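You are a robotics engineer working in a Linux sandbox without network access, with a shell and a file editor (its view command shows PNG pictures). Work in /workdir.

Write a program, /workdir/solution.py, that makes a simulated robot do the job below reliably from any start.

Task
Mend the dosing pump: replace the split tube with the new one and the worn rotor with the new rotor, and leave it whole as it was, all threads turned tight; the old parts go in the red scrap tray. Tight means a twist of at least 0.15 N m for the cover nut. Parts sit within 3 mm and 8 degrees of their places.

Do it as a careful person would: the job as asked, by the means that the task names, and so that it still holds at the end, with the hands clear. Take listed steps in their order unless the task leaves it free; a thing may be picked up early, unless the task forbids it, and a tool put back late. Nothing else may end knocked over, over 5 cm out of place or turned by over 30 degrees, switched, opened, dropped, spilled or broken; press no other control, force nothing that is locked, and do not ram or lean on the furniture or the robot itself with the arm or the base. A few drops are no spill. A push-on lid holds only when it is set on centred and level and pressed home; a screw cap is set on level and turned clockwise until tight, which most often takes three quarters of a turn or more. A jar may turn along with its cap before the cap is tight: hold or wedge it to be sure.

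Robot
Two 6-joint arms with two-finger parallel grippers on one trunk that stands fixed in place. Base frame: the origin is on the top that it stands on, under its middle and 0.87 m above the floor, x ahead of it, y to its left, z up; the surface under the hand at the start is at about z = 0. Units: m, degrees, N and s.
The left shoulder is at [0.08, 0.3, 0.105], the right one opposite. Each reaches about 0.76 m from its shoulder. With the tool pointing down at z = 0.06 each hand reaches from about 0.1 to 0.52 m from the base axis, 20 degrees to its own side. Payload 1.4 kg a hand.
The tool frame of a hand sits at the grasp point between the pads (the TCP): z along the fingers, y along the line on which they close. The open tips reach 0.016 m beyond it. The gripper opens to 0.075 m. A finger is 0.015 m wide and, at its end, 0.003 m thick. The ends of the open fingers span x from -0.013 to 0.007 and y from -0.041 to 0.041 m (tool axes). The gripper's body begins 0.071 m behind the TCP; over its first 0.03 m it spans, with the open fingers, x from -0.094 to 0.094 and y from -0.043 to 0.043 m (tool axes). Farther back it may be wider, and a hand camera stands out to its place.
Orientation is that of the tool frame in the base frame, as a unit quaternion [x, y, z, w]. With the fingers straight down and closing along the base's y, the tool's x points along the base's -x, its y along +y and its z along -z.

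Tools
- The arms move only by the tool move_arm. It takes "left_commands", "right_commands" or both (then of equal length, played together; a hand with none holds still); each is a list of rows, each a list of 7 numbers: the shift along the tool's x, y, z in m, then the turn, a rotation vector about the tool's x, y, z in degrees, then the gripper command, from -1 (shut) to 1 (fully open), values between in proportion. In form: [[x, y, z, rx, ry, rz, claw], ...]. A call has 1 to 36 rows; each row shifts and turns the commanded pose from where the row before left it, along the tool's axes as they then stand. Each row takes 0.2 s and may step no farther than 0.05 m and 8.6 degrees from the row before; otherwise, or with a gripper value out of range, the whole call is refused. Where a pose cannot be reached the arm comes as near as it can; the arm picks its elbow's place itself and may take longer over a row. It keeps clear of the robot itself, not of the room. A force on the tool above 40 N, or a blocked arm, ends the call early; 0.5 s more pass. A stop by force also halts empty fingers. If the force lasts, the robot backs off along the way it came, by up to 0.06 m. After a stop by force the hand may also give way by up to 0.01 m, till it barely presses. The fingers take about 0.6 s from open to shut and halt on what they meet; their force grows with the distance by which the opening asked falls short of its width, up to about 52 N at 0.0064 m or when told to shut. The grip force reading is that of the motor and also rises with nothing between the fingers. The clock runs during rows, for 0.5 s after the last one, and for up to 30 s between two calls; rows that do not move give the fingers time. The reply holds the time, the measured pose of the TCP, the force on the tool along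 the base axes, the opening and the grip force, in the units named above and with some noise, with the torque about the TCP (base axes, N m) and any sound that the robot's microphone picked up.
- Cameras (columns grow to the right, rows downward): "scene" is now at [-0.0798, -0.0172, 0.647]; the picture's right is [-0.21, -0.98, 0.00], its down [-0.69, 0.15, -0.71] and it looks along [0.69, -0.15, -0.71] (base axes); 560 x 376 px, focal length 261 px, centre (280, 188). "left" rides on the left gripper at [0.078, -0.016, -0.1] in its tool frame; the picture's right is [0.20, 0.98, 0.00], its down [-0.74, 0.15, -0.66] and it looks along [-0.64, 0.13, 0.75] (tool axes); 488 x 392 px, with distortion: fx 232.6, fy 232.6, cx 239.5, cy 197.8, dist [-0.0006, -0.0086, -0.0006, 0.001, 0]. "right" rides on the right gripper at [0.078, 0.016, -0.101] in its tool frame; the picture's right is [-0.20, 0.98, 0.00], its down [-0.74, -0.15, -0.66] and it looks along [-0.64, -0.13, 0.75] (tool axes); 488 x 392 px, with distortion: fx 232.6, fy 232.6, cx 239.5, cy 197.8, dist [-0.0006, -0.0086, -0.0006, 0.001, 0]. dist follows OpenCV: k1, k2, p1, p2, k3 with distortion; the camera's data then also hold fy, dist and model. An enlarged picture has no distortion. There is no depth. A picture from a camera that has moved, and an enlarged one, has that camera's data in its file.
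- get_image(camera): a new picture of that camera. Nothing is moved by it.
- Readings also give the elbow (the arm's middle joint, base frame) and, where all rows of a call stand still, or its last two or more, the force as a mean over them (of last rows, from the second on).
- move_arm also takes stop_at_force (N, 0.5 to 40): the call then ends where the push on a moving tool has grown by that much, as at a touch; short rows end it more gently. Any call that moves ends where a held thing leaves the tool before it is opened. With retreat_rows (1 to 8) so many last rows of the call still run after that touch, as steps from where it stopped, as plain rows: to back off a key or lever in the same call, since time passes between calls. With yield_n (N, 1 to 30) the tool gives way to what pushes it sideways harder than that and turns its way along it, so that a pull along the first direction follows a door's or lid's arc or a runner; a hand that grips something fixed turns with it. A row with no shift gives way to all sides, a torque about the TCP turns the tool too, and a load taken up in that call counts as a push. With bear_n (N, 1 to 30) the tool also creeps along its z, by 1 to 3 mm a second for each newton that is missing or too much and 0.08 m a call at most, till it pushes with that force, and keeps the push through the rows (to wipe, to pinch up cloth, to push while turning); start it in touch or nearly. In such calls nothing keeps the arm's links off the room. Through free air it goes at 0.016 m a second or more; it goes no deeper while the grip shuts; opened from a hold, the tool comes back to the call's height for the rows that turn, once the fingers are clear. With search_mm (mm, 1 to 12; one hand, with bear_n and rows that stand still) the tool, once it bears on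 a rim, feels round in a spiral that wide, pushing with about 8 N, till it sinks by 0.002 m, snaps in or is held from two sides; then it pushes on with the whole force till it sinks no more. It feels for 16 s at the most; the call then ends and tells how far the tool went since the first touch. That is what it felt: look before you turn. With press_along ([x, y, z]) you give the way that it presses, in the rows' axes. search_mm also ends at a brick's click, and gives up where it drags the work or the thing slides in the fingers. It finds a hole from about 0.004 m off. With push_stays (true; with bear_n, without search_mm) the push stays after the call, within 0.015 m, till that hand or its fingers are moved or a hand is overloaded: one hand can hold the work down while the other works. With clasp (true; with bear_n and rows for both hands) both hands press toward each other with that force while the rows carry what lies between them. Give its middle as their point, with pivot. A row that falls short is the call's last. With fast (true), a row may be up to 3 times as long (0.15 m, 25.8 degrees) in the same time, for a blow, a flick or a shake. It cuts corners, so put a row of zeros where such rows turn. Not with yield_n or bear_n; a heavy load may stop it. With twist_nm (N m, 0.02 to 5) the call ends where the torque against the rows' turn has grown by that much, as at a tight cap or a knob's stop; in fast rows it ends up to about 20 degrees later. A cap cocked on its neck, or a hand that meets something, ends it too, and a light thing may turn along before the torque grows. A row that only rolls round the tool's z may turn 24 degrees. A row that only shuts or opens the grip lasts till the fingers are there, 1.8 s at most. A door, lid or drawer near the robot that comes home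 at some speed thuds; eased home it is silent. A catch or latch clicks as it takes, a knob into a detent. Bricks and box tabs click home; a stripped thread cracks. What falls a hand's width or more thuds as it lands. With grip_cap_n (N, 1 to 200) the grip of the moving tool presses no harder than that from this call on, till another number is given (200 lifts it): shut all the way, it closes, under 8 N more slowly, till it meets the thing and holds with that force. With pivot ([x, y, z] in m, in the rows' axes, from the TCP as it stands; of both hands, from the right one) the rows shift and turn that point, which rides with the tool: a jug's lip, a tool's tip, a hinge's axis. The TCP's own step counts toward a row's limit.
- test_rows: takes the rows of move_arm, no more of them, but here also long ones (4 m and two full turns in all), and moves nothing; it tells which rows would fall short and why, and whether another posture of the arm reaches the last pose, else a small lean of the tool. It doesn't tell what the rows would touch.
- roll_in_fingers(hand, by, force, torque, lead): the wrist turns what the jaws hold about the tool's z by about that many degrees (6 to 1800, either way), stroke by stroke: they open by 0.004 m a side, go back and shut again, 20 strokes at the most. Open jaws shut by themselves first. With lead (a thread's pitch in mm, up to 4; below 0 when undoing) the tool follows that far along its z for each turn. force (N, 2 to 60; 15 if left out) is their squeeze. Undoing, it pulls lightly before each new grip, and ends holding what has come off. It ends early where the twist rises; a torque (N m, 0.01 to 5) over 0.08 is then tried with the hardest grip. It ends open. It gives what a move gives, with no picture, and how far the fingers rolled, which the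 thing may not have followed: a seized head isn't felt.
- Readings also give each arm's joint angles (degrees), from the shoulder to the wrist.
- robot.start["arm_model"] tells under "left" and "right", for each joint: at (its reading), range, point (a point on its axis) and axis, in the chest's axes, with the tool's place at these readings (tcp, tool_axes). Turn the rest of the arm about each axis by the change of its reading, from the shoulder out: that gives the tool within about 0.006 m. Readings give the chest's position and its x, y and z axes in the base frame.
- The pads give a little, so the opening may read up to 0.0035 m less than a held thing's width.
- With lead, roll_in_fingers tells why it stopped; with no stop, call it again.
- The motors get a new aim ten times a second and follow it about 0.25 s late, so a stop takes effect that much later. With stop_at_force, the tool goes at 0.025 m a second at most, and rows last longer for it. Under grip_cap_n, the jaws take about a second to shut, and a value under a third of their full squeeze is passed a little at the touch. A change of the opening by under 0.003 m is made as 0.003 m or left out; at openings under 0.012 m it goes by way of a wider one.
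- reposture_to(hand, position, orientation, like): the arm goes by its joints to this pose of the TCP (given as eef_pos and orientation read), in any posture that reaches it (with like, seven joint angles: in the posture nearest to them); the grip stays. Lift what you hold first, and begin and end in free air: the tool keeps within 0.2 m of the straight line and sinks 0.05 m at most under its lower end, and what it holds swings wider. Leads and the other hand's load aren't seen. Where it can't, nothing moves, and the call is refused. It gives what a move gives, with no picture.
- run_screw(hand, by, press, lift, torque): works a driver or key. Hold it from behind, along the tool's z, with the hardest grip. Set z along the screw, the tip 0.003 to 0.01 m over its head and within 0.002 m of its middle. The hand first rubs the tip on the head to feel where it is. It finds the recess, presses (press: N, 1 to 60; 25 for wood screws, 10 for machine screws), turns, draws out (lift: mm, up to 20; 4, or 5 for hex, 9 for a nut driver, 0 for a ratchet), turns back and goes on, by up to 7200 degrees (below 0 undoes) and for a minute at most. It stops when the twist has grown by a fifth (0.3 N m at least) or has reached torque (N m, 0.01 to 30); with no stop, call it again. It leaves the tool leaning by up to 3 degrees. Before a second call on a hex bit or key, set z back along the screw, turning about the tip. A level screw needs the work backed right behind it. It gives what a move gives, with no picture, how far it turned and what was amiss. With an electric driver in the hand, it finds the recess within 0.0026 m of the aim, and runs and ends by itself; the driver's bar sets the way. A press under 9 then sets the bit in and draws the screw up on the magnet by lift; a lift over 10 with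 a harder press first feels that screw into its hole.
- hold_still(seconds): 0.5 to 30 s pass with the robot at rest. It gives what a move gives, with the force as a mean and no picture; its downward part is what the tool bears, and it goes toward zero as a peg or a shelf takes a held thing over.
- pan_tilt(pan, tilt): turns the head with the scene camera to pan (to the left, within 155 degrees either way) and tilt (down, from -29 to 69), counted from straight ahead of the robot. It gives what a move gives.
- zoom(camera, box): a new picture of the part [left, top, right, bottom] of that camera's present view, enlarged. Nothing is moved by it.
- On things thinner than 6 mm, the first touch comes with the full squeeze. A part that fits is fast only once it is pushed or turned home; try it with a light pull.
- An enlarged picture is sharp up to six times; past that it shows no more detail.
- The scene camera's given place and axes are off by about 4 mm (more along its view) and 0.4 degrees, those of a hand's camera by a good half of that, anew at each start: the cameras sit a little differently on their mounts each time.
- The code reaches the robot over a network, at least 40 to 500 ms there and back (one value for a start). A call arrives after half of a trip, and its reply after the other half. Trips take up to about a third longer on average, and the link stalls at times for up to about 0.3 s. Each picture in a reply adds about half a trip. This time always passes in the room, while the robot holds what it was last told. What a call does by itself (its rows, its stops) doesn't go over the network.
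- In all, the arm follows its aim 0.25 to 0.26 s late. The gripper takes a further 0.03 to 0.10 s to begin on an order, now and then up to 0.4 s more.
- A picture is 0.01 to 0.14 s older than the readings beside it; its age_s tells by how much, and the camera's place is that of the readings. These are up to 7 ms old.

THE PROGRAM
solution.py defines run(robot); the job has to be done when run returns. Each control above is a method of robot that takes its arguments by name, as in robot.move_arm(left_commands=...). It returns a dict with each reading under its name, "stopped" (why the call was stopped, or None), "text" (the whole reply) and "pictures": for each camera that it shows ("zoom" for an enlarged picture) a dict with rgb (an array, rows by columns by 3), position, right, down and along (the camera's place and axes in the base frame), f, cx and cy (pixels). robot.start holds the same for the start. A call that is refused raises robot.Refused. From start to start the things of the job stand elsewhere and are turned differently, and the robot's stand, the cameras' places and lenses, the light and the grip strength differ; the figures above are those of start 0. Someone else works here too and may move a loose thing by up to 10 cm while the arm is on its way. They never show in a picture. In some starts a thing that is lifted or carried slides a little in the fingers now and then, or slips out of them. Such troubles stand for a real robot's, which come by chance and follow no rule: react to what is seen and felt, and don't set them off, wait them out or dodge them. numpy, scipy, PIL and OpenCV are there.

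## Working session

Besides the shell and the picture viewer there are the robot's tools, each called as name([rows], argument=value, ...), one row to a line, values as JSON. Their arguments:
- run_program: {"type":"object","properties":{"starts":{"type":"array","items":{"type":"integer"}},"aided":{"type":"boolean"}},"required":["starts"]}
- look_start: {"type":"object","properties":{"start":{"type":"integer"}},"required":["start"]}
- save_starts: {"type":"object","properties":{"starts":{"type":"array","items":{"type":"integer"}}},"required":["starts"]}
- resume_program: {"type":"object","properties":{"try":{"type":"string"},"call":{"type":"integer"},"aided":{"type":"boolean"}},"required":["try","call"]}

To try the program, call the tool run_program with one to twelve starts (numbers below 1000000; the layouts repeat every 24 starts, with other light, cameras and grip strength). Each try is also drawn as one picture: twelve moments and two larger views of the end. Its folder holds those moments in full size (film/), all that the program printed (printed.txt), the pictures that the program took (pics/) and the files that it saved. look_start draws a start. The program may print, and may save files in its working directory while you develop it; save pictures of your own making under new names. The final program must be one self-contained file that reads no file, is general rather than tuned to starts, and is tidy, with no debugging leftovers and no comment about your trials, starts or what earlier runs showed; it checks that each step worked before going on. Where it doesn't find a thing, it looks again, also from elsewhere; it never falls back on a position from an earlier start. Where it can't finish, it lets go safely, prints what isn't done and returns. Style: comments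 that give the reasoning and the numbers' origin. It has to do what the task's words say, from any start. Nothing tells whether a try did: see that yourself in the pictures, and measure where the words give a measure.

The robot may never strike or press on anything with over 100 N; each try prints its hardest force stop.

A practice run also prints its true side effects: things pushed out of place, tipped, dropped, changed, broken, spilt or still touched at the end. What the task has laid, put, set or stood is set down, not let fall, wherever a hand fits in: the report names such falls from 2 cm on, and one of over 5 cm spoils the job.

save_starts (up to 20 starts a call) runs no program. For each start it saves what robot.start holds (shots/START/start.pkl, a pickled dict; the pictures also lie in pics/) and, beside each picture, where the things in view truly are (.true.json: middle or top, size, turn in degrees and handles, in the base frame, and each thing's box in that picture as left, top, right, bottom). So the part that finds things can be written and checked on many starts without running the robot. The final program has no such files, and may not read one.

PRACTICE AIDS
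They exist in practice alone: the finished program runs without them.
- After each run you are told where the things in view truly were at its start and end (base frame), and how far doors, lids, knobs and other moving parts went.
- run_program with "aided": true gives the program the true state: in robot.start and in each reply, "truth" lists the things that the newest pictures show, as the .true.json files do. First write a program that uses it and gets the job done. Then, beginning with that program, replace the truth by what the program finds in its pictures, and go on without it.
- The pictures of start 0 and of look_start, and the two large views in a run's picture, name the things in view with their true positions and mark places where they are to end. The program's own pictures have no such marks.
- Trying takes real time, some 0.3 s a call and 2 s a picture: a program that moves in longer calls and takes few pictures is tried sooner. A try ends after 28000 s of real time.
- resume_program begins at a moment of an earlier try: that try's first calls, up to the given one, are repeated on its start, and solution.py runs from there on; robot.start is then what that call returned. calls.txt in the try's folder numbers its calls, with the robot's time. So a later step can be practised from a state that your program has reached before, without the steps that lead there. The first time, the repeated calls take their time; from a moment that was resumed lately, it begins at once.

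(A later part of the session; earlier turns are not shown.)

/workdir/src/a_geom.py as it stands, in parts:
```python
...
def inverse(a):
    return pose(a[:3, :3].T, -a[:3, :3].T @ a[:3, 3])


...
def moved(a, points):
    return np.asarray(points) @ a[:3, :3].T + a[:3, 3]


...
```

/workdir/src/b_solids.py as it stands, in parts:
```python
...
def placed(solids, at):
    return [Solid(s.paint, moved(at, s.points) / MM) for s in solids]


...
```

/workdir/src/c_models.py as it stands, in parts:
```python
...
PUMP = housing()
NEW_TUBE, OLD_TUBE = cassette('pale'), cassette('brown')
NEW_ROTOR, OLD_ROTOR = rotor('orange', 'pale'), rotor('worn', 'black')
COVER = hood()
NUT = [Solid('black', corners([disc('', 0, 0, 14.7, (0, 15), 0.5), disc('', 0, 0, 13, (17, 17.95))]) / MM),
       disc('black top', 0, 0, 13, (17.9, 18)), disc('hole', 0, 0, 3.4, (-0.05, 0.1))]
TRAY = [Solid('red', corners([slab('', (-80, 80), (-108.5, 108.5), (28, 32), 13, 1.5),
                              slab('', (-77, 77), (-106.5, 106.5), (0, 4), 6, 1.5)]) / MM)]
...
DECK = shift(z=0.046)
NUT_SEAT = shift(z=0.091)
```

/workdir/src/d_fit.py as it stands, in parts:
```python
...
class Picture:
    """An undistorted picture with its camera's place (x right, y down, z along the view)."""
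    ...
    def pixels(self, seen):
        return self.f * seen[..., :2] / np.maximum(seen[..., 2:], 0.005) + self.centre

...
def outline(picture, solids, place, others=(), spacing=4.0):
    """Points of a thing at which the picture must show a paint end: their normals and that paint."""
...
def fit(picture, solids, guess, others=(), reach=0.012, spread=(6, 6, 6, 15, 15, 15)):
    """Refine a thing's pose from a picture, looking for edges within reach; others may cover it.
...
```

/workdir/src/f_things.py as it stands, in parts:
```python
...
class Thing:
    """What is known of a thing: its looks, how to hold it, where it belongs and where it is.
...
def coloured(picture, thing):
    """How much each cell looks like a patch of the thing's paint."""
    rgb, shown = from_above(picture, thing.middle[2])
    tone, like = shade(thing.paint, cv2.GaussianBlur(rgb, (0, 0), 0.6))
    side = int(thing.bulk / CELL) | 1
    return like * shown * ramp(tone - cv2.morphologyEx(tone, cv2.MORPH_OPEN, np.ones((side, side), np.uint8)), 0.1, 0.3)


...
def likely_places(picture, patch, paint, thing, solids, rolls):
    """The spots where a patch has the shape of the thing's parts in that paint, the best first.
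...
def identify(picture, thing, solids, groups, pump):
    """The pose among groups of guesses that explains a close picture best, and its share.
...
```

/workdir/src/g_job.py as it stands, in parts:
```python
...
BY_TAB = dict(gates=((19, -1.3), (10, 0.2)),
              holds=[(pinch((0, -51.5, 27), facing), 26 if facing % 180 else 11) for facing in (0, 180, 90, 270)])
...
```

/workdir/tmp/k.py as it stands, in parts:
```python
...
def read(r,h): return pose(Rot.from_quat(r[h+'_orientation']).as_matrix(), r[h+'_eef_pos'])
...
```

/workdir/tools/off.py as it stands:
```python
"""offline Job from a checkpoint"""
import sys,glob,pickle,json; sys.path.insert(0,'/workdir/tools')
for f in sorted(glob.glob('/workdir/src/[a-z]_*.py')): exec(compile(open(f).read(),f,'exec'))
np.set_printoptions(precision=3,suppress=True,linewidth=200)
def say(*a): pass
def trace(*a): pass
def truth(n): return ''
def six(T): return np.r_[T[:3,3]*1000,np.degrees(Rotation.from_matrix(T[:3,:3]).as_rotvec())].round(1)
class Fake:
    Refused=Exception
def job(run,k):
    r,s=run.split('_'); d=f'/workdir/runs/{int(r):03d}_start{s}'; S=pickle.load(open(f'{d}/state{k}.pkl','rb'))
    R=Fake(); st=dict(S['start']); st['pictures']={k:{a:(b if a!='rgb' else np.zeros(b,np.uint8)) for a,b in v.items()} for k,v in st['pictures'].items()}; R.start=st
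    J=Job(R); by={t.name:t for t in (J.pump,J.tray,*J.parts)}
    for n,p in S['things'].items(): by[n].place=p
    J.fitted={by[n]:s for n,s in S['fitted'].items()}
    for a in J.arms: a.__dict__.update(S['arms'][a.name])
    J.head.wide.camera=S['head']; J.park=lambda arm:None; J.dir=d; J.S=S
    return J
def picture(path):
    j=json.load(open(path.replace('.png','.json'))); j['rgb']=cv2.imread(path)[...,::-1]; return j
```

View /tmp/m376.png

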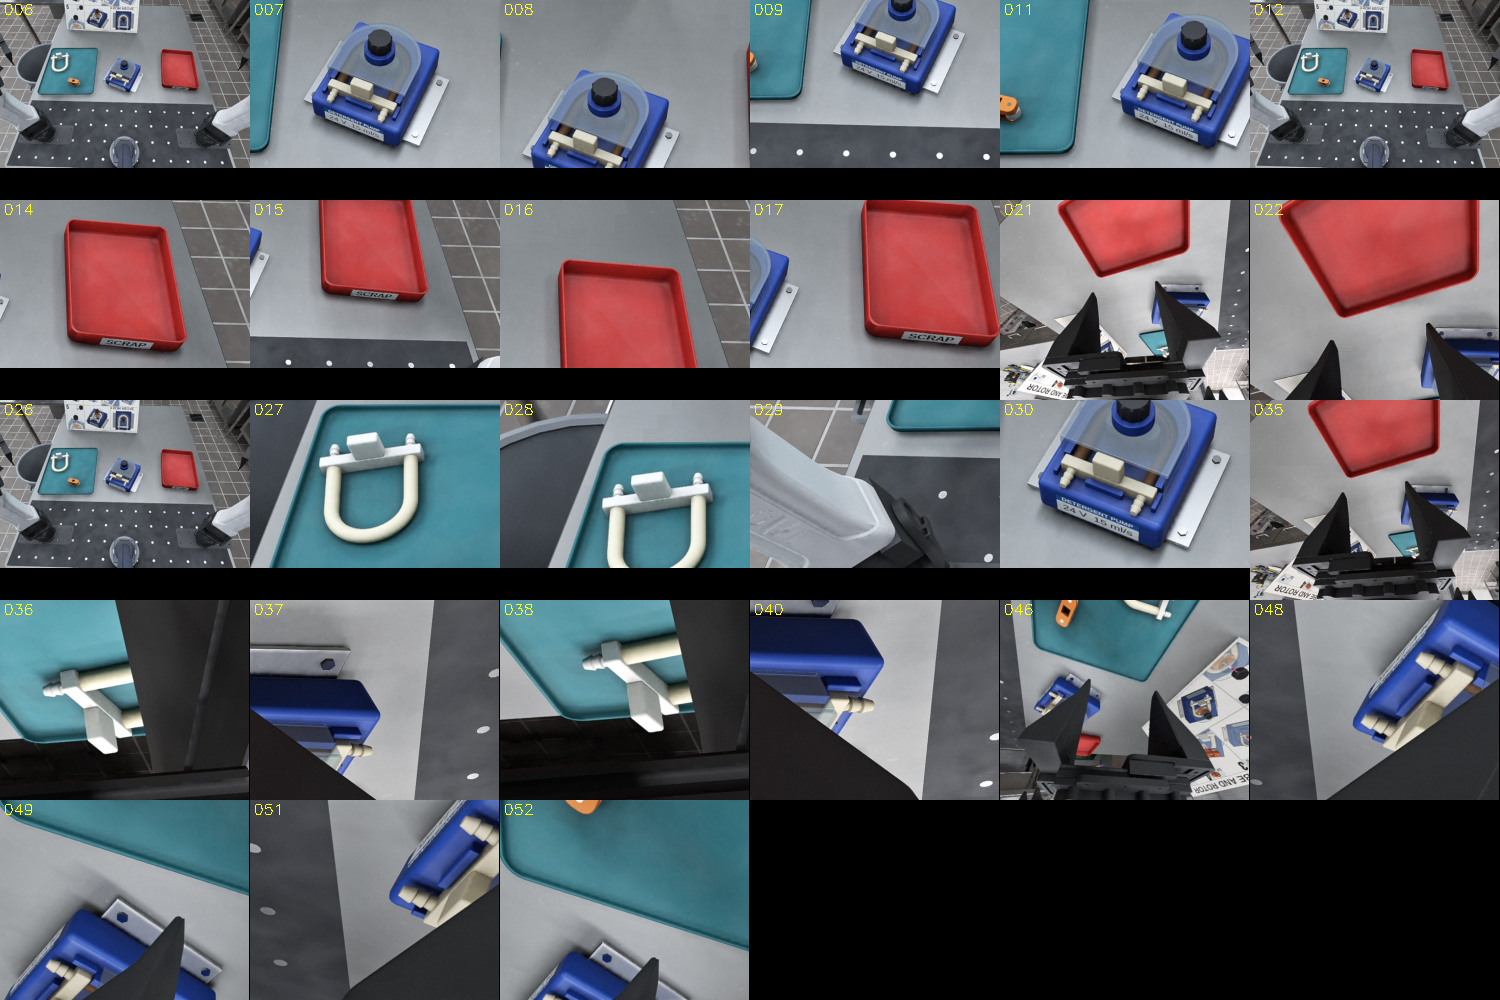

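```bash
cd /workdir && cat runs/045_start376/pics/002_scene.json; echo; cat runs/045_start376/pics/027_zoom.json; echo; cat runs/045_start376/pics/000_scene.json; echo; cat > tools/q40.py <<'E'
from off import *
d='/workdir/runs/045_start376/pics/'
def say(*a): print(*a)
R=Fake(); R.start={'pictures':{k:picture(d+f'000_{k}.png') for k in ('scene','left','right')}}
wide=Picture(picture(d+'002_scene.png'))
def P(n):
    p=Picture(picture(d+f'{n:03d}_zoom.png')); p.camera=wide.camera; return p
tube=Thing('new tube', NEW_TUBE, 'pale', 0.04, **BY_TAB); tray=Thing('scrap tray', TRAY, 'red', 0.3, period=180)
pump=Thing('dosing pump', PUMP, 'blue', 0.25)
asm=PUMP+placed(OLD_TUBE,DECK)+placed(OLD_ROTOR,DECK)+placed(COVER,DECK)+placed(NUT,NUT_SEAT)
def draw(pic,solids,place,name):
    im=np.ascontiguousarray(pic.rgb[...,::-1].astype(np.uint8))
    pl=inverse(pic.camera)@place
    pts,n,paints=outline(pic,solids,pl)
    for u in pic.pixels(moved(pl,pts)): cv2.circle(im,(int(u[0]),int(u[1])),1,(255,0,255),-1)
    cv2.imwrite(name,im); return im
ims=[]
for th,sol,o,c in ((pump,asm,6,7),(tray,TRAY,12,14),(tube,NEW_TUBE,26,27)):
    ov=P(o); spots=sorted(likely_places(ov,coloured(ov,th),th.paint,th,sol,(0,)),key=lambda o:-o[0])
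    print(th.name,[(round(s,2),len(g[0]),six(g[0][0])) for s,g in spots])
    cl=P(c); pl,sh=identify(cl,th,sol,spots[0][1],None); print(six(pl),sh,moved(pl,th.middle))
    ims.append(draw(cl,sol,pl,'/tmp/x.png'))
    p2,s2=fit(cl,sol,pl,reach=0.015,spread=(10,10,10,30,30,30)); print('loose',six(p2),s2)
cv2.imwrite('/tmp/x.png',np.hstack(ims))
E
cd tools && OMP_NUM_THREADS=1 python3 q40.py
```

```text
{"position": [-0.0874, 0.0014, 0.6334], "right": [0.0195, -0.9998, 0.0], "down": [-0.8209, -0.016, -0.5708], "along": [0.5707, 0.0111, -0.8211], "f": 222.7, "cx": 280.0, "cy": 188.0, "age_s": 0.04}
{"position": [-0.0874, 0.0014, 0.6334], "right": [0.0195, -0.9998, 0.0], "down": [-0.8209, -0.016, -0.5708], "along": [0.5707, 0.0111, -0.8211], "f": 1993.9, "cx": 1081.2, "cy": 358.1, "age_s": 0.028}
{"position": [-0.0829, -0.0104, 0.6402], "right": [-0.1339, -0.991, 0.0], "down": [-0.7586, 0.1025, -0.6435], "along": [0.6377, -0.0862, -0.7654], "f": 222.7, "cx": 280.0, "cy": 188.0, "age_s": 0.05}
dosing pump [(np.float32(0.69), 2, array([ 340.8,    5.4,    2. ,   -0. ,   -0. , -110. ])), (np.float32(0.25), 23, array([414.2, -25.4,   2. ,   0. ,   0. ,  70. ])), (np.float32(0.21), 4, array([ 263.3,   35.4,    2. ,   -0. ,   -0. , -110. ])), (np.float32(0.21), 16, array([340. ,  76.4,   2. ,   0. ,   0. , 180. ]))]
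[ 340.     4.     3.1    0.     0.1 -114.5] 0.6160306930541992 [0.334 0.007 0.054]
loose [ 334.9    4.5   11.8    1.    -0.1 -113.3] 0.912989616394043
scrap tray [(np.float32(0.85), 9, array([ 387.5, -270. ,    2. ,    0. ,    0. ,   80. ])), (np.float32(0.54), 18, array([ 300. , -257.5,    2. ,    0. ,    0. ,   80. ])), (np.float32(0.53), 18, array([ 475., -275.,    2.,    0.,    0.,   90.])), (np.float32(0.45), 18, array([ 357.5, -187.5,    2. ,    0. ,    0. ,   10. ]))]
[ 386.9 -263.6    2.1   -0.    -0.    84.4] 0.4928362965583801 [ 0.387 -0.264  0.018]
loose [ 375.5 -257.5   12.3   -0.5   -1.3   84.9] 0.790513813495636
new tube [(np.float32(0.59), 7, array([403., 332.,   2.,   0.,   0., 100.])), (np.float32(0.48), 3, array([497. , 380.5,   2. ,   0. ,   0. , -80. ])), (np.float32(0.47), 23, array([ 194.9,  368.9,    2. ,   -0. ,   -0. , -120. ])), (np.float32(0.45), 36, array([300.3,  10. ,   2. ,   0. ,   0. ,  90. ]))]
[402.  335.1   2.9  -0.   -0.1 102.3] 0.4863376021385193 [0.419 0.339 0.021]
loose [386.4 324.1  20.8  -0.4  -0.6 102.5] 0.9753086566925049
```

View /tmp/x.png

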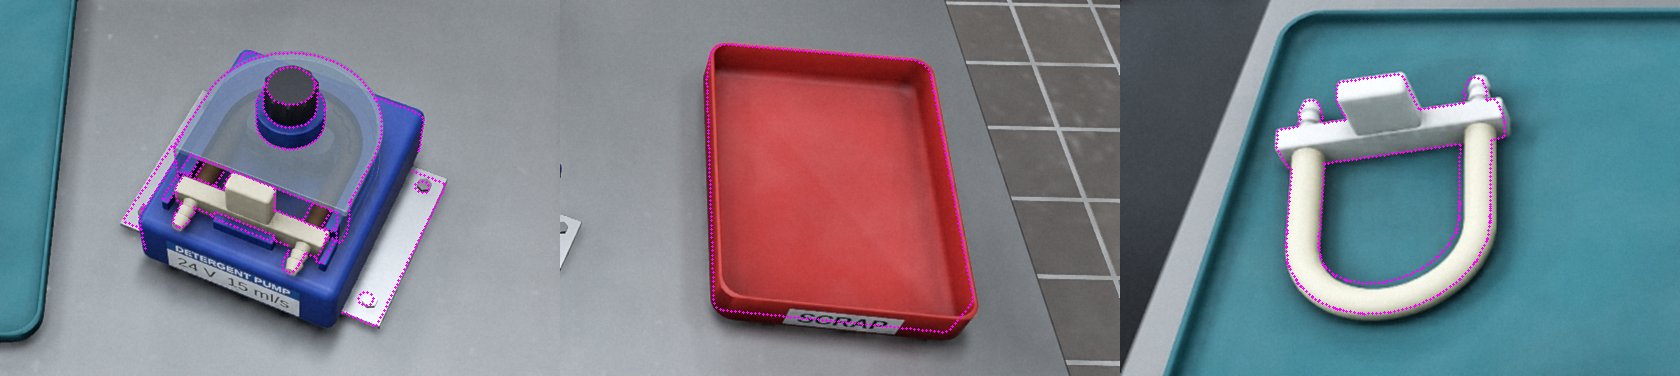

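```bash
cd /workdir && ls shots | tr '\n' ' '; ls shots/16 shots/16/pics 2>/dev/null; python3 -c "
import json,glob
f=glob.glob('shots/16/pics/*scene*.true.json')[0]; print(open(f).read()[:2500])"; ls runs | cut -c1-3 | uniq -c | tail -20 | tr '\n' ' '; sed -n 330,777p src/g_job.py
```

```text
0 1 10 11 2 3 4 5 6 7 8 9      12 026       4 027      12 028      12 029       1 030       1 031      12 032      10 033      12 034       6 035      12 036       1 037      12 038       1 039      12 040      12 041      12 042      12 043      12 044      12 045         """The first of these ways that serves at a goal too, and that goal; None if there is none."""
        for first in range(0, len(goals), 12):
            for way, goal in product(ways, goals[first:first + 12]):
                if self.serves(thing, goal, *way):
                    return *way, goal
        return None

    # Taking and leaving -----------------------------------------------------------------------

    def reach_round(self, arm, thing, grasp, width):
        """Bring the open fingers round a thing, looking again on the way down."""
        self.get_ready(arm)
        arm.grip(min(OPEN, width + 0.02))
        start = self.where(thing)
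        just_over = moved(start, thing.points)[:, 2].max() - (start @ grasp @ shift(z=PINCH))[2, 3] + 0.012
        across = (start @ grasp)[:3, 1]
        away = (UP - across * across[2]) / (1 - across[2] ** 2)  # upward, but square to the way the fingers close
        for height, reach in ((max(self.headroom(start), just_over + 0.01), 0.03), (just_over, 0.004), (0, 0.004)):
            start = self.where(thing)
            hand = shift(*away * height) @ start @ grasp
            if not (arm.travel(arm.aloft(hand, 0), ABOVE_ALL) if height > just_over else arm.settle(hand)):
                self.shunned.append(start @ grasp)
                raise Missed()
            self.sight(arm, thing, reach)
            if apart(start, self.where(thing))[0] > reach + 0.005:  # it has been moved
                raise Missed()
        arm.settle(self.where(thing) @ grasp)

    def take(self, arm, thing, grasp, width):
        """Shut and lift. The pads' give reads up to 3.5 mm short, so a width within 4 mm is the right one."""
        if abs(arm.grip(0) - width) > 0.004:
            raise Missed(thing)
        thing.place = self.where(thing)
        self.fitted.pop(thing, None)
        arm.load, arm.hold, arm.bite = thing, inverse(arm.hand) @ thing.place, arm.width
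        arm.hold[1, 3] -= (arm.hold @ grasp @ shift(z=PINCH))[1, 3]  # the fingers centre what they close on
        arm.line(shift(z=self.headroom(thing.place)) @ arm.as_true(arm.aim), step=0.006)
        say('lifted', thing.name, arm.lag(), arm.width, truth(thing.name))
        self.check_load(arm)

    def check_load(self, arm):
        """Fingers that have closed beyond their first bite have lost what they held."""
        if arm.width < arm.bite - 0.004:
            thing, arm.load = arm.load, None
            thing.place = arm.hand @ arm.hold
            say('LOST', thing.name, truth(thing.name))
            raise Missed(thing)

    def let_go(self, arm):
        """Ease the push, open just enough to clear the thing, and rise."""
        arm.line(shift(z=arm.lag() - 0.002) @ arm.as_true(arm.aim))
        thing, arm.load = arm.load, None
        thing.place = arm.hand @ arm.hold
        arm.grip(min(OPEN, arm.bite + 0.016))
        arm.line(shift(z=max(self.headroom(thing.place), 0.03)) @ arm.hand, step=0.01)

    def carry(self, arm, place):
        """Take the load to a place, passing 1 cm over the pump's stud."""
        arrived = arm.travel(place @ inverse(arm.hold), STUD_TOP + 0.01)
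        self.check_load(arm)
        if not arrived:
            self.shunned.append(shift(z=-self.headroom(place)) @ place @ inverse(arm.hold))
            raise Missed()

    def set_down(self, arm, goal, base=None):
        """Lower the load by feel; base is the thing that it goes into, which gets a last look."""
        thing = arm.load
        self.carry(arm, shift(z=0.045) @ goal)
        self.sight_load(arm)
        if base:
            within = inverse(base.place) @ goal
            self.sight(arm, base, 0.025)
            goal = base.place @ within
        if not arm.settle(shift(z=0.012) @ goal @ inverse(arm.hold), 0.0015):
            self.shunned.append(goal @ inverse(arm.hold))
            raise Missed()
        arm.touch_down(0.036)
        self.check_load(arm)
        self.let_go(arm)
        self.sight(arm, thing, 0.008)
        say('set', thing.name, six(inverse(goal) @ thing.place), truth(thing.name))

    # Fitting parts ----------------------------------------------------------------------------

    def over_seat(self, arm, seat, height):
        return self.pump.place @ shift(z=height) @ seat @ inverse(arm.hold)

    def off_seat(self, arm, seat):
        return inverse(self.pump.place @ seat) @ arm.hand @ arm.hold

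    def line_up(self, arm, seat, height):
        """Look at the pump and the load, and correct, until there is little left to correct."""
        for reach in (0.012, 0.004, 0.004, 0.004):
            self.sight_pump(arm, reach)
            self.sight_load(arm)
            off = self.off_seat(arm, seat)
            say('line up', height, six(off))
            arm.settle(self.over_seat(arm, seat, height), 0.5 * MM)
            if np.hypot(*off[:2, 3]) < 0.0015 and apart(off, np.eye(4))[1] < 1:
                break

    def sink(self, arm, seat, height):
        """Ease the load down to a height above its seat. True if it got there.

        Each step aims 4 mm lower, about 3 N for these soft arms, and adds sideways what the last one
        missed. A load that is caught would stick if it were dragged, so it hops from try to try, along
        a spiral of up to 2.5 mm and turned to and fro by up to 3.5 degrees.
        """
        trim, caught = np.zeros(2), 0
        level = self.off_seat(arm, seat)[2, 3]
        while caught < 30:
            far = np.sqrt(caught / 30)
            aside = 0.0025 * far * np.array([np.cos(caught * 0.9), np.sin(caught * 0.9)])
            target = self.over_seat(arm, shift(*aside) @ seat, max(level - 0.004, height - 0.002) - 0.003 * far)
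            target[:3, :3] = turn('z', 3.5 * far * np.sin(caught * 2))[:3, :3] @ target[:3, :3]
            hop = [0.007 + 0.003 * far] * 2 if caught > 1 else []
            arm.play([arm.as_read(shift(*trim, up) @ target) for up in (*hop, 0)])
            self.check_load(arm)
            trim = np.clip(trim + (target - arm.hand)[:2, 3], -0.005, 0.005)
            now = self.off_seat(arm, seat)[2, 3]
            say('  sink', caught, six(self.off_seat(arm, seat)), trim * 1000)
            if now < height + 0.002:
                say('sunk', height, caught)
                return True
            level, caught = (now, 0) if now < level - 0.001 else (level, caught + 1)
        say('CAUGHT', height, level)
        return False

    def lower_in(self, arm, seat, end=0.0):
        """From above the stud through each gate down to end, above the seat. True if it got there."""
        thing = arm.load
        over = self.headroom(self.pump.place @ seat)
        self.carry(arm, self.pump.place @ shift(z=over) @ seat)
        if over > thing.gates[0, 0] + 0.01:
            self.line_up(arm, seat, over)
            arm.line(self.over_seat(arm, seat, thing.gates[0, 0]), step=0.005)
        for (gate, back), below in zip(thing.gates, [*thing.gates[1:, 0], end]):
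            self.line_up(arm, shift(y=back) @ seat, gate)
            if not self.sink(arm, shift(y=back) @ seat, below):
                return False
        return True

    def insert(self, arm, goal):
        """Lower the load onto its seat, press it, let go and check it."""
        thing, seat = arm.load, inverse(self.pump.place) @ goal
        if not self.lower_in(arm, seat):
            raise Missed()
        arm.line(shift(z=-0.008) @ arm.as_true(arm.aim), step=0.004)  # press it home with about 7 N
        self.let_go(arm)
        self.fitted[thing] = seat
        self.check_seated(arm, thing)

    # The nut ----------------------------------------------------------------------------------

    def turner(self):
        """The arm nearer to the pump; in doubt the one on the scrap tray's side, where the bench is free."""
        between = 0.75 * self.pump.place[:3, 3] + 0.25 * self.tray.place[:3, 3]
        return min(self.arms, key=lambda arm: np.linalg.norm(between - arm.foot))

    def nut_grasp(self, facing, lean):
        return grasp_of(self.nut, pinch(NUT_PINCH, facing), lean)

    def on_nut(self, facing, lean, height):
        return self.pump.place @ NUT_SEAT @ shift(z=height) @ self.nut_grasp(facing, lean)

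    def stroke(self, arm):
        """The longest anticlockwise turn on the nut that the wrist allows without much lean.

        The nut stands up to 7 mm above its seat while it turns, and is tried by a pull at the last heading.
        A leaning hand holds it less well, so each degree of lean has to gain 1.6 degrees of turn.
        """
        ahead = arm.bearing(self.pump.place[:3, 3]) - heading(self.pump.place[:3, 0])

        def end(lean, side, height):
            reached = takewhile(lambda facing: arm.spare(self.on_nut(facing, lean, height)) > 4,
                                ahead + side * np.arange(4, 113, 8))
            return [ahead, *reached][-1]

        strokes = [Stroke(lean, end(lean, -1, 0.008), end(lean, 1, 0.022)) for lean in range(0, 26, 4)]
        return max(strokes, key=lambda stroke: stroke.last - stroke.first - 1.6 * stroke.lean)

    def nut_height(self):
        return self.fitted[self.nut][2, 3] - NUT_SEAT[2, 3]

    def facing(self, arm, stroke):
        """The hand's present heading on the nut, counted like those of the stroke."""
        middle = (stroke.first + stroke.last) / 2
        return middle + wrap(heading((inverse(self.pump.place) @ arm.hand)[:3, 1]) - 90 - middle)

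    def arc(self, arm, stroke, end, step):
        """Steps round the nut from the present heading to end."""
        start = self.facing(arm, stroke)
        return [arm.as_read(self.on_nut(facing, stroke.lean, self.nut_height()))
                for facing in np.linspace(start, end, int(abs(end - start) / step) + 2)[1:]]

    def turned_nut(self, degrees):
        """Keep count of how high the nut stands: its thread rises 1 mm in a turn."""
        self.fitted[self.nut] = NUT_SEAT @ shift(z=np.clip(self.nut_height() + degrees / 360 * MM, 0, 0.007))

    def reach_nut(self, arm):
        self.get_ready(arm)
        lean, first, last = stroke = self.stroke(arm)
        say('stroke', lean, last - first)
        self.reach_round(arm, self.nut, self.nut_grasp((first + last) / 2, lean), NUT_WIDTH)
        return stroke

    def grip_nut(self, arm, stroke, facing, look):
        """Open, go round to a heading and shut there. The pump creeps a little, so look at times."""
        arm.play([OFF_NUT, *self.arc(arm, stroke, facing, 20)], fast=True)
        for higher in (0, 0.002, 0.004):  # too low, the fingers shut on the cover's knob
            if look or higher:
                self.sight_pump(arm)
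            arm.settle(self.on_nut(facing, stroke.lean, self.nut_height() + higher), 0.0012)
            if abs(arm.grip(0) - NUT_WIDTH) < 0.004:
                return
            say('MISSED grip', arm.width)
            arm.grip(OFF_NUT)
        raise Missed(self.pump)

    def comes_off(self, arm):
        """Try the nut by aiming 10 mm higher, which the soft arm turns into a pull of 7 N at most.

        The arm's give can look like a rise, so a likely one is pulled farther and measured against the pump.
        """
        level, start = arm.reading[2, 3], shift(z=arm.lag()) @ arm.aim
        arm.play([shift(z=0.005) @ start, shift(z=0.01) @ start])
        say('pull', arm.reading[2, 3] - level, arm.width, truth('cover nut'), truth('dosing pump'))
        if arm.reading[2, 3] - level > 0.0035:
            arm.play([shift(z=0.014) @ start])
            self.sight_pump(arm)
            height = self.off_seat(arm, NUT_SEAT)[2, 3]
            say('PULLED', height, truth('cover nut'), truth('dosing pump'))
            if height > 0.0115:  # the stud ends 11 mm above the nut's seat
                return True
        arm.play([shift(z=0.005) @ start, start])
        return False

    def unscrew(self, arm):
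        """Stroke by stroke, with a pull after each, so that the nut is in the fingers when it comes free."""
        lean, first, last = stroke = self.reach_nut(arm)
        arm.hold = inverse(self.nut_grasp(last, lean))
        for count in range(30):
            self.grip_nut(arm, stroke, first, count % 3 == 0)
            self.turned_nut(last - first)
            arm.play(self.arc(arm, stroke, last, 16), fast=True)
            if self.comes_off(arm):
                del self.fitted[self.nut]
                arm.load, arm.bite = self.nut, NUT_WIDTH
                return self.check_load(arm)
        raise Trouble('the nut does not come off')

    def start_thread(self, arm):
        """Set the nut on the stud, 6 mm above its seat, and turn it under a light push until it holds.

        The thread catches within 30 degrees, so the middle 80 of the arc that the wrist allows will do.
        """
        def within_reach(seat):
            return arm.spare(self.over_seat(arm, seat, 0.001), self.over_seat(arm, seat, 0.017)) > 3

        clockwise = [NUT_SEAT @ turn('z', -yaw) for yaw in range(0, 720, 8)]
        seats = max((list(arc) for reached, arc in groupby(clockwise, within_reach) if reached), key=len)
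        seats = seats[max(0, len(seats) - 11) // 2:][:11]
        say('first turn', 8 * len(seats))
        if not self.lower_in(arm, seats[0], 0.006):
            raise Missed()
        arm.line(self.over_seat(arm, seats[0], 0.001))
        arm.play([arm.as_read(self.over_seat(arm, seat, 0.001)) for seat in seats[1:]], twist_nm=TIGHT)
        self.check_load(arm)
        if self.comes_off(arm):
            raise Missed()
        self.let_go(arm)
        self.fitted[self.nut] = NUT_SEAT @ shift(z=0.006)

    def turn_in(self, arm, stroke):
        """One clockwise stroke. True once the nut is tight.

        A stop on torque can come from the joints' friction too. So from there it goes on by 3 degrees
        at a time, reading the twist at rest, and after 48 degrees without a rise it speeds up again.
        """
        self.turned_nut(stroke.first - stroke.last)
        for _ in range(6):
            if self.facing(arm, stroke) < stroke.first + 10 \
                    or arm.play(self.arc(arm, stroke, stroke.first, 8), twist_nm=0.25):
                break
            for step in self.arc(arm, stroke, stroke.first, 3)[:16]:
                arm.play([step])
                say('cinch', arm.twist, truth('cover nut'), truth('dosing pump'))
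                if arm.twist > TIGHT:
                    return True
        return False

    def tighten(self):
        """A rise of the twist counts as tight only if the nut is then seen down on the cover."""
        arm = self.turner()
        stroke = self.reach_nut(arm)
        for count in range(30):
            self.grip_nut(arm, stroke, stroke.last, count % 3 == 0)
            say('tighten', count, arm.twist, arm.width, truth('cover nut'), truth('dosing pump'))
            if self.turn_in(arm, stroke):
                self.fitted[self.nut] = NUT_SEAT
                arm.grip(OFF_NUT)
                arm.line(shift(z=0.025) @ arm.hand)
                return self.check_seated(arm, self.nut)
        raise Trouble('the nut does not get tight')

    # The steps --------------------------------------------------------------------------------

    def stopover(self, thing, ways, aims, leans):
        """A plan to set a thing down where it can be taken anew for an aim: close by, or else between the arms."""
        start, attitude = self.where(thing), self.attitude(thing)
        onward = self.grasps(thing, attitude, aims[:24], leans)
        steep = [] if self.holder(thing) else self.grasps(thing, start, [start], LEANS + STEEP_LEANS)
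        for near in (moved(start, thing.middle), BETWEEN_ARMS):
            stops = [stop for stop in self.free_spots(thing, near, attitude) if self.plan(thing, onward, [stop])]
            plan = self.plan(thing, ways, stops) or self.plan(thing, steep, stops)
            if plan:
                return plan
        return None

    def move(self, thing, goals, finish, leans=LEANS):
        """Take a thing, unless it is held, to one of the places that goals() lists, and finish there."""
        for _ in range(5):
            aims, arm, start = goals(), self.holder(thing), self.where(thing)
            ways = [(arm, inverse(arm.hold), arm.bite)] if arm else self.grasps(thing, start, [start], leans)
            plan = direct = self.plan(thing, ways, aims)
            if aims and not direct:  # the wrist can't turn that far, or the arm can't reach
                plan = self.stopover(thing, ways, aims, leans)
            if not plan:
                break
            arm, grasp, width, goal = plan
            say('plan', thing.name, arm.name, round(heading(grasp[:3, 1]) - 90), round(180 - tilt(self.where(thing) @ grasp)), round(180 - tilt(goal @ grasp)), width, six(goal), bool(direct))
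            if arm.load is None:
                self.reach_round(arm, thing, grasp, width)
                self.take(arm, thing, grasp, width)
            if direct:
                return finish(arm, goal)
            self.set_down(arm, goal)
        raise Trouble('the %s is out of reach' % thing.name)

    def back_off(self, arm):
        """Open fingers that carry nothing, and rise straight up clear of everything."""
        if arm.load is None and arm.jaw == 0:
            arm.grip(min(OPEN, arm.width + 0.016))
        rise = STUD_TOP + 0.006 - moved(arm.hand, arm.lowest())[:, 2].min()
        if rise > 0:
            arm.line(shift(z=rise) @ arm.hand, step=0.006)

    def attempt(self, step):
        """Each step goes on from what is known, so after a miss it is enough to look and begin it again."""
        for _ in range(12):
            try:
                return step()
            except Missed as missed:
                say('MISSED', missed.thing and missed.thing.name, ' < '.join(f.name for f in __import__('traceback').extract_tb(sys.exc_info()[2])[:1:-1]), missed.thing and truth(missed.thing.name))
                for arm in self.arms:
                    self.back_off(arm)
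                if missed.thing:
                    self.find(self.pump if missed.thing in self.fitted else missed.thing)
        raise Trouble('it went wrong again and again')

    def survey(self):
        """Aim the head at the middle of the bench and find what lies there."""
        toward = np.array([*BENCH.mean((0, 1)), 0]) - self.head.camera()[:3, 3]
        self.robot.pan_tilt(pan=heading(toward), tilt=heading((np.hypot(*toward[:2]), -toward[2])))
        self.head.wide = Picture(self.robot.get_image(camera='scene')['pictures']['scene'])
        for thing in (self.pump, self.tray, self.new_tube, self.new_rotor):
            self.find(thing)
        self.before = self.overview()

    def set_upright(self, thing):
        """Roll a thing that has fallen over by leaning the hand one way to take it and the other to leave it.

        The hand's body allows 66 degrees, and the thing drops the rest of a quarter turn by itself.
        """
        place = self.where(thing)
        if tilt(place) > TIPPED:
            rolled = min((place @ turn('x', roll) for roll in (66, -66)), key=tilt)
            self.move(thing, lambda: self.free_spots(thing, moved(place, thing.middle), rolled), self.set_down,
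                      (0, 12, -12, 24, 30, 36, 42, -24, -28, -32))
            raise Missed(thing)

    def lay_by(self, thing):
        """The handiest place for what comes off the pump is 18 cm beside it, toward the arm that works there."""
        beside = self.pump.place[:3, 3] + (0, np.copysign(0.18, self.turner().foot[1]), 0)
        self.move(thing, lambda: self.free_spots(thing, beside, self.attitude(thing)), self.set_down)

    def take_off(self, thing):
        if thing is self.nut and thing in self.fitted:
            self.unscrew(self.turner())
        self.set_upright(thing)
        self.lay_by(thing)

    def scrap(self, thing):
        self.move(thing, lambda: self.scrap_spots(thing), lambda arm, goal: self.set_down(arm, goal, self.tray))
        if not self.in_tray(thing, thing.place):
            raise Missed(thing)

    def put_in(self, thing):
        self.set_upright(thing)
        self.move(thing, lambda: self.seats(thing), self.insert)

    def put_nut_on(self):
        """The hand leans as it will for the strokes, or more if the nut lies far out."""
        self.set_upright(self.nut)
        self.move(self.nut, lambda: self.seats(self.nut), lambda arm, _: self.start_thread(arm),
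                  leans=range(self.stroke(self.turner()).lean, max(LEANS), 4))

    def steps(self):
        return [('look over the bench', self.survey),
                ('take the nut off', lambda: self.take_off(self.nut)),
                ('take the cover off', lambda: self.take_off(self.cover)),
                ('scrap the worn rotor', lambda: self.scrap(self.old_rotor)),
                ('scrap the split tube', lambda: self.scrap(self.old_tube)),
                ('fit the new tube', lambda: self.put_in(self.new_tube)),
                ('fit the new rotor', lambda: self.put_in(self.new_rotor)),
                ('put the cover on', lambda: self.put_in(self.cover)),
                ('put the nut on', self.put_nut_on),
                ('tighten the nut', self.tighten)]

    def clear(self, arm):
        """Leave a hand empty and out of the way. What it can't lay by, it lowers until something bears it."""
        if arm.load:
            with suppress(Exception):
                self.lay_by(arm.load)
        if arm.load:
            arm.touch_down(arm.hand[2, 3])
            self.let_go(arm)
        self.back_off(arm)
        self.park(arm)


def run(robot):
    job = Job(robot)
    steps = job.steps()
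    try:
        while steps:
            checkpoint(job, steps)
            job.attempt(steps[0][1])
            del steps[0]
        print('The pump is mended, and the old parts are in the scrap tray.')
    except Exception as trouble:  # whatever it is, the hands still have to be cleared
        say('CRASH', ' < '.join('%s:%d' % (f.name, f.lineno) for f in __import__('traceback').extract_tb(sys.exc_info()[2])[::-1]), repr(trouble))
        print('Stopped: %s. Not done: %s.' % (trouble, ', '.join(name for name, _ in steps)))
    for arm in job.arms:
        try:
            job.clear(arm)
        except Exception as trouble:
            print('The %s arm could not be parked: %s.' % (arm.name, trouble))Traceback (most recent call last):
  File "<string>", line 3, in <module>
    f=glob.glob('shots/16/pics/*scene*.true.json')[0]; print(open(f).read()[:2500])
      ~~~~~~~~~~~~~~~~~~~~~~~~~~~~~~~~~~~~~~~~~~~~^^^
IndexError: list index out of range
```

save_starts(starts=[12,13,14,15,16,17,18,19,20,21,22,23])

```text
shots/12: start.pkl, pics/000_scene.true.json, pics/000_right.true.json, pics/000_left.true.json
shots/13: start.pkl, pics/000_scene.true.json, pics/000_right.true.json, pics/000_left.true.json
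shots/14: start.pkl, pics/000_scene.true.json, pics/000_right.true.json, pics/000_left.true.json
shots/15: start.pkl, pics/000_scene.true.json, pics/000_right.true.json, pics/000_left.true.json
shots/16: start.pkl, pics/000_scene.true.json, pics/000_right.true.json, pics/000_left.true.json
shots/17: start.pkl, pics/000_scene.true.json, pics/000_right.true.json, pics/000_left.true.json
shots/18: start.pkl, pics/000_scene.true.json, pics/000_right.true.json, pics/000_left.true.json
shots/19: start.pkl, pics/000_scene.true.json, pics/000_right.true.json, pics/000_left.true.json
shots/20: start.pkl, pics/000_scene.true.json, pics/000_right.true.json, pics/000_left.true.json
shots/21: start.pkl, pics/000_scene.true.json, pics/000_right.true.json, pics/000_left.true.json
shots/22: start.pkl, pics/000_scene.true.json, pics/000_right.true.json, pics/000_left.true.json
shots/23: start.pkl, pics/000_scene.true.json, pics/000_right.true.json, pics/000_left.true.json
```

```bash
cd /workdir && ls shots/0 shots/0/pics; head -c 1500 shots/0/pics/*scene*.true.json; ls runs/04[0-5]_* -d | tr '\n' ' '; ls runs/041_start300/pics | head -30 | tr '\n' ' '
```

```text
shots/0:
pics
start.pkl

shots/0/pics:
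000_left.json
000_left.png
000_left.true.json
000_right.json
000_right.png
000_right.true.json
000_scene.json
000_scene.png
000_scene.true.json
{"time_s": 0.0, "things": [{"name": "dosing pump", "centre": [0.334, -0.061, 0.051], "size": [0.164, 0.14, 0.102], "yaw": -63.0, "tilt": 0, "foot_top_z": [0.0, 0.102], "box": [230, 213, 299, 277]}, {"name": "new tube", "centre": [0.363, 0.189, 0.021], "size": [0.088, 0.115, 0.038], "yaw": -17.0, "tilt": 0, "foot_top_z": [0.002, 0.04], "box": [153, 239, 199, 269]}, {"name": "new rotor", "centre": [0.267, 0.274, 0.016], "size": [0.052, 0.02, 0.024], "yaw": -123.0, "tilt": 0, "foot_top_z": [0.004, 0.028], "box": [123, 283, 146, 300]}, {"name": "pump cover", "centre": [0.344, -0.056, 0.069], "size": [0.102, 0.093, 0.045], "yaw": -63.0, "tilt": 0, "foot_top_z": [0.046, 0.091], "box": [244, 215, 287, 257]}, {"name": "cover nut", "centre": [0.34, -0.058, 0.1], "size": [0.03, 0.029, 0.018], "yaw": -63.0, "tilt": 0, "foot_top_z": [0.091, 0.109], "box": [256, 218, 268, 231]}, {"name": "split tube", "centre": [0.325, -0.066, 0.063], "size": [0.088, 0.115, 0.038], "yaw": -63.0, "tilt": 0, "foot_top_z": [0.044, 0.082], "box": [249, 224, 291, 262]}, {"name": "worn rotor", "centre": [0.34, -0.058, 0.058], "size": [0.052, 0.02, 0.024], "yaw": -63.0, "tilt": 0, "foot_top_z": [0.046, 0.07], "box": [254, 227, 272, 242]}, {"name": "red scrap tray", "top": [0.435, -0.29, 0.004], "size": [0.154, 0.214], "yaw": -107.0}, {"name": "scrap tray", "centre": [0.435, -0.29, 0.016], "size": [0.16, 0.22, 0.032], "yaw": -107.0, "tilt": 0, "foot_top_z": [0.0, 0.032], "box": [305, 177, 361, 237]}, {"name": "spruns/040_start252 runs/040_start253 runs/040_start254 runs/040_start255 runs/040_start256 runs/040_start257 runs/040_start258 runs/040_start259 runs/040_start260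 runs/040_start261 runs/040_start262 runs/040_start274 runs/041_start300 runs/041_start301 runs/041_start302 runs/041_start303 runs/041_start304 runs/041_start305 runs/041_start306 runs/041_start307 runs/041_start308 runs/041_start309 runs/041_start310 runs/041_start311 runs/042_start312 runs/042_start313 runs/042_start314 runs/042_start315 runs/042_start316 runs/042_start317 runs/042_start318 runs/042_start319 runs/042_start320 runs/042_start321 runs/042_start322 runs/042_start323 runs/043_start324 runs/043_start325 runs/043_start326 runs/043_start327 runs/043_start328 runs/043_start329 runs/043_start330 runs/043_start331 runs/043_start332 runs/043_start333 runs/043_start334 runs/043_start335 runs/044_start360 runs/044_start361 runs/044_start362 runs/044_start363 runs/044_start364 runs/044_start365 runs/044_start366 runs/044_start367 runs/044_start368 runs/044_start369 runs/044_start370 runs/044_start371 runs/045_start372 runs/045_start373 runs/045_start374 runs/045_start375 runs/045_start376 runs/045_start377 runs/045_start378 runs/045_start379 runs/045_start380 runs/045_start381 runs/045_start382 runs/045_start383 000_left.json 000_left.png 000_right.json 000_right.png 000_scene.json 000_scene.png 002_scene.json 002_scene.png 007_zoom.json 007_zoom.png 008_zoom.json 008_zoom.png 009_zoom.json 009_zoom.png 010_zoom.json 010_zoom.png 011_zoom.json 011_zoom.png 012_zoom.json 012_zoom.png 014_zoom.json 014_zoom.png 015_zoom.json 015_zoom.png 016_zoom.json 016_zoom.png 018_zoom.json 018_zoom.png 019_zoom.json 019_zoom.png 
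```

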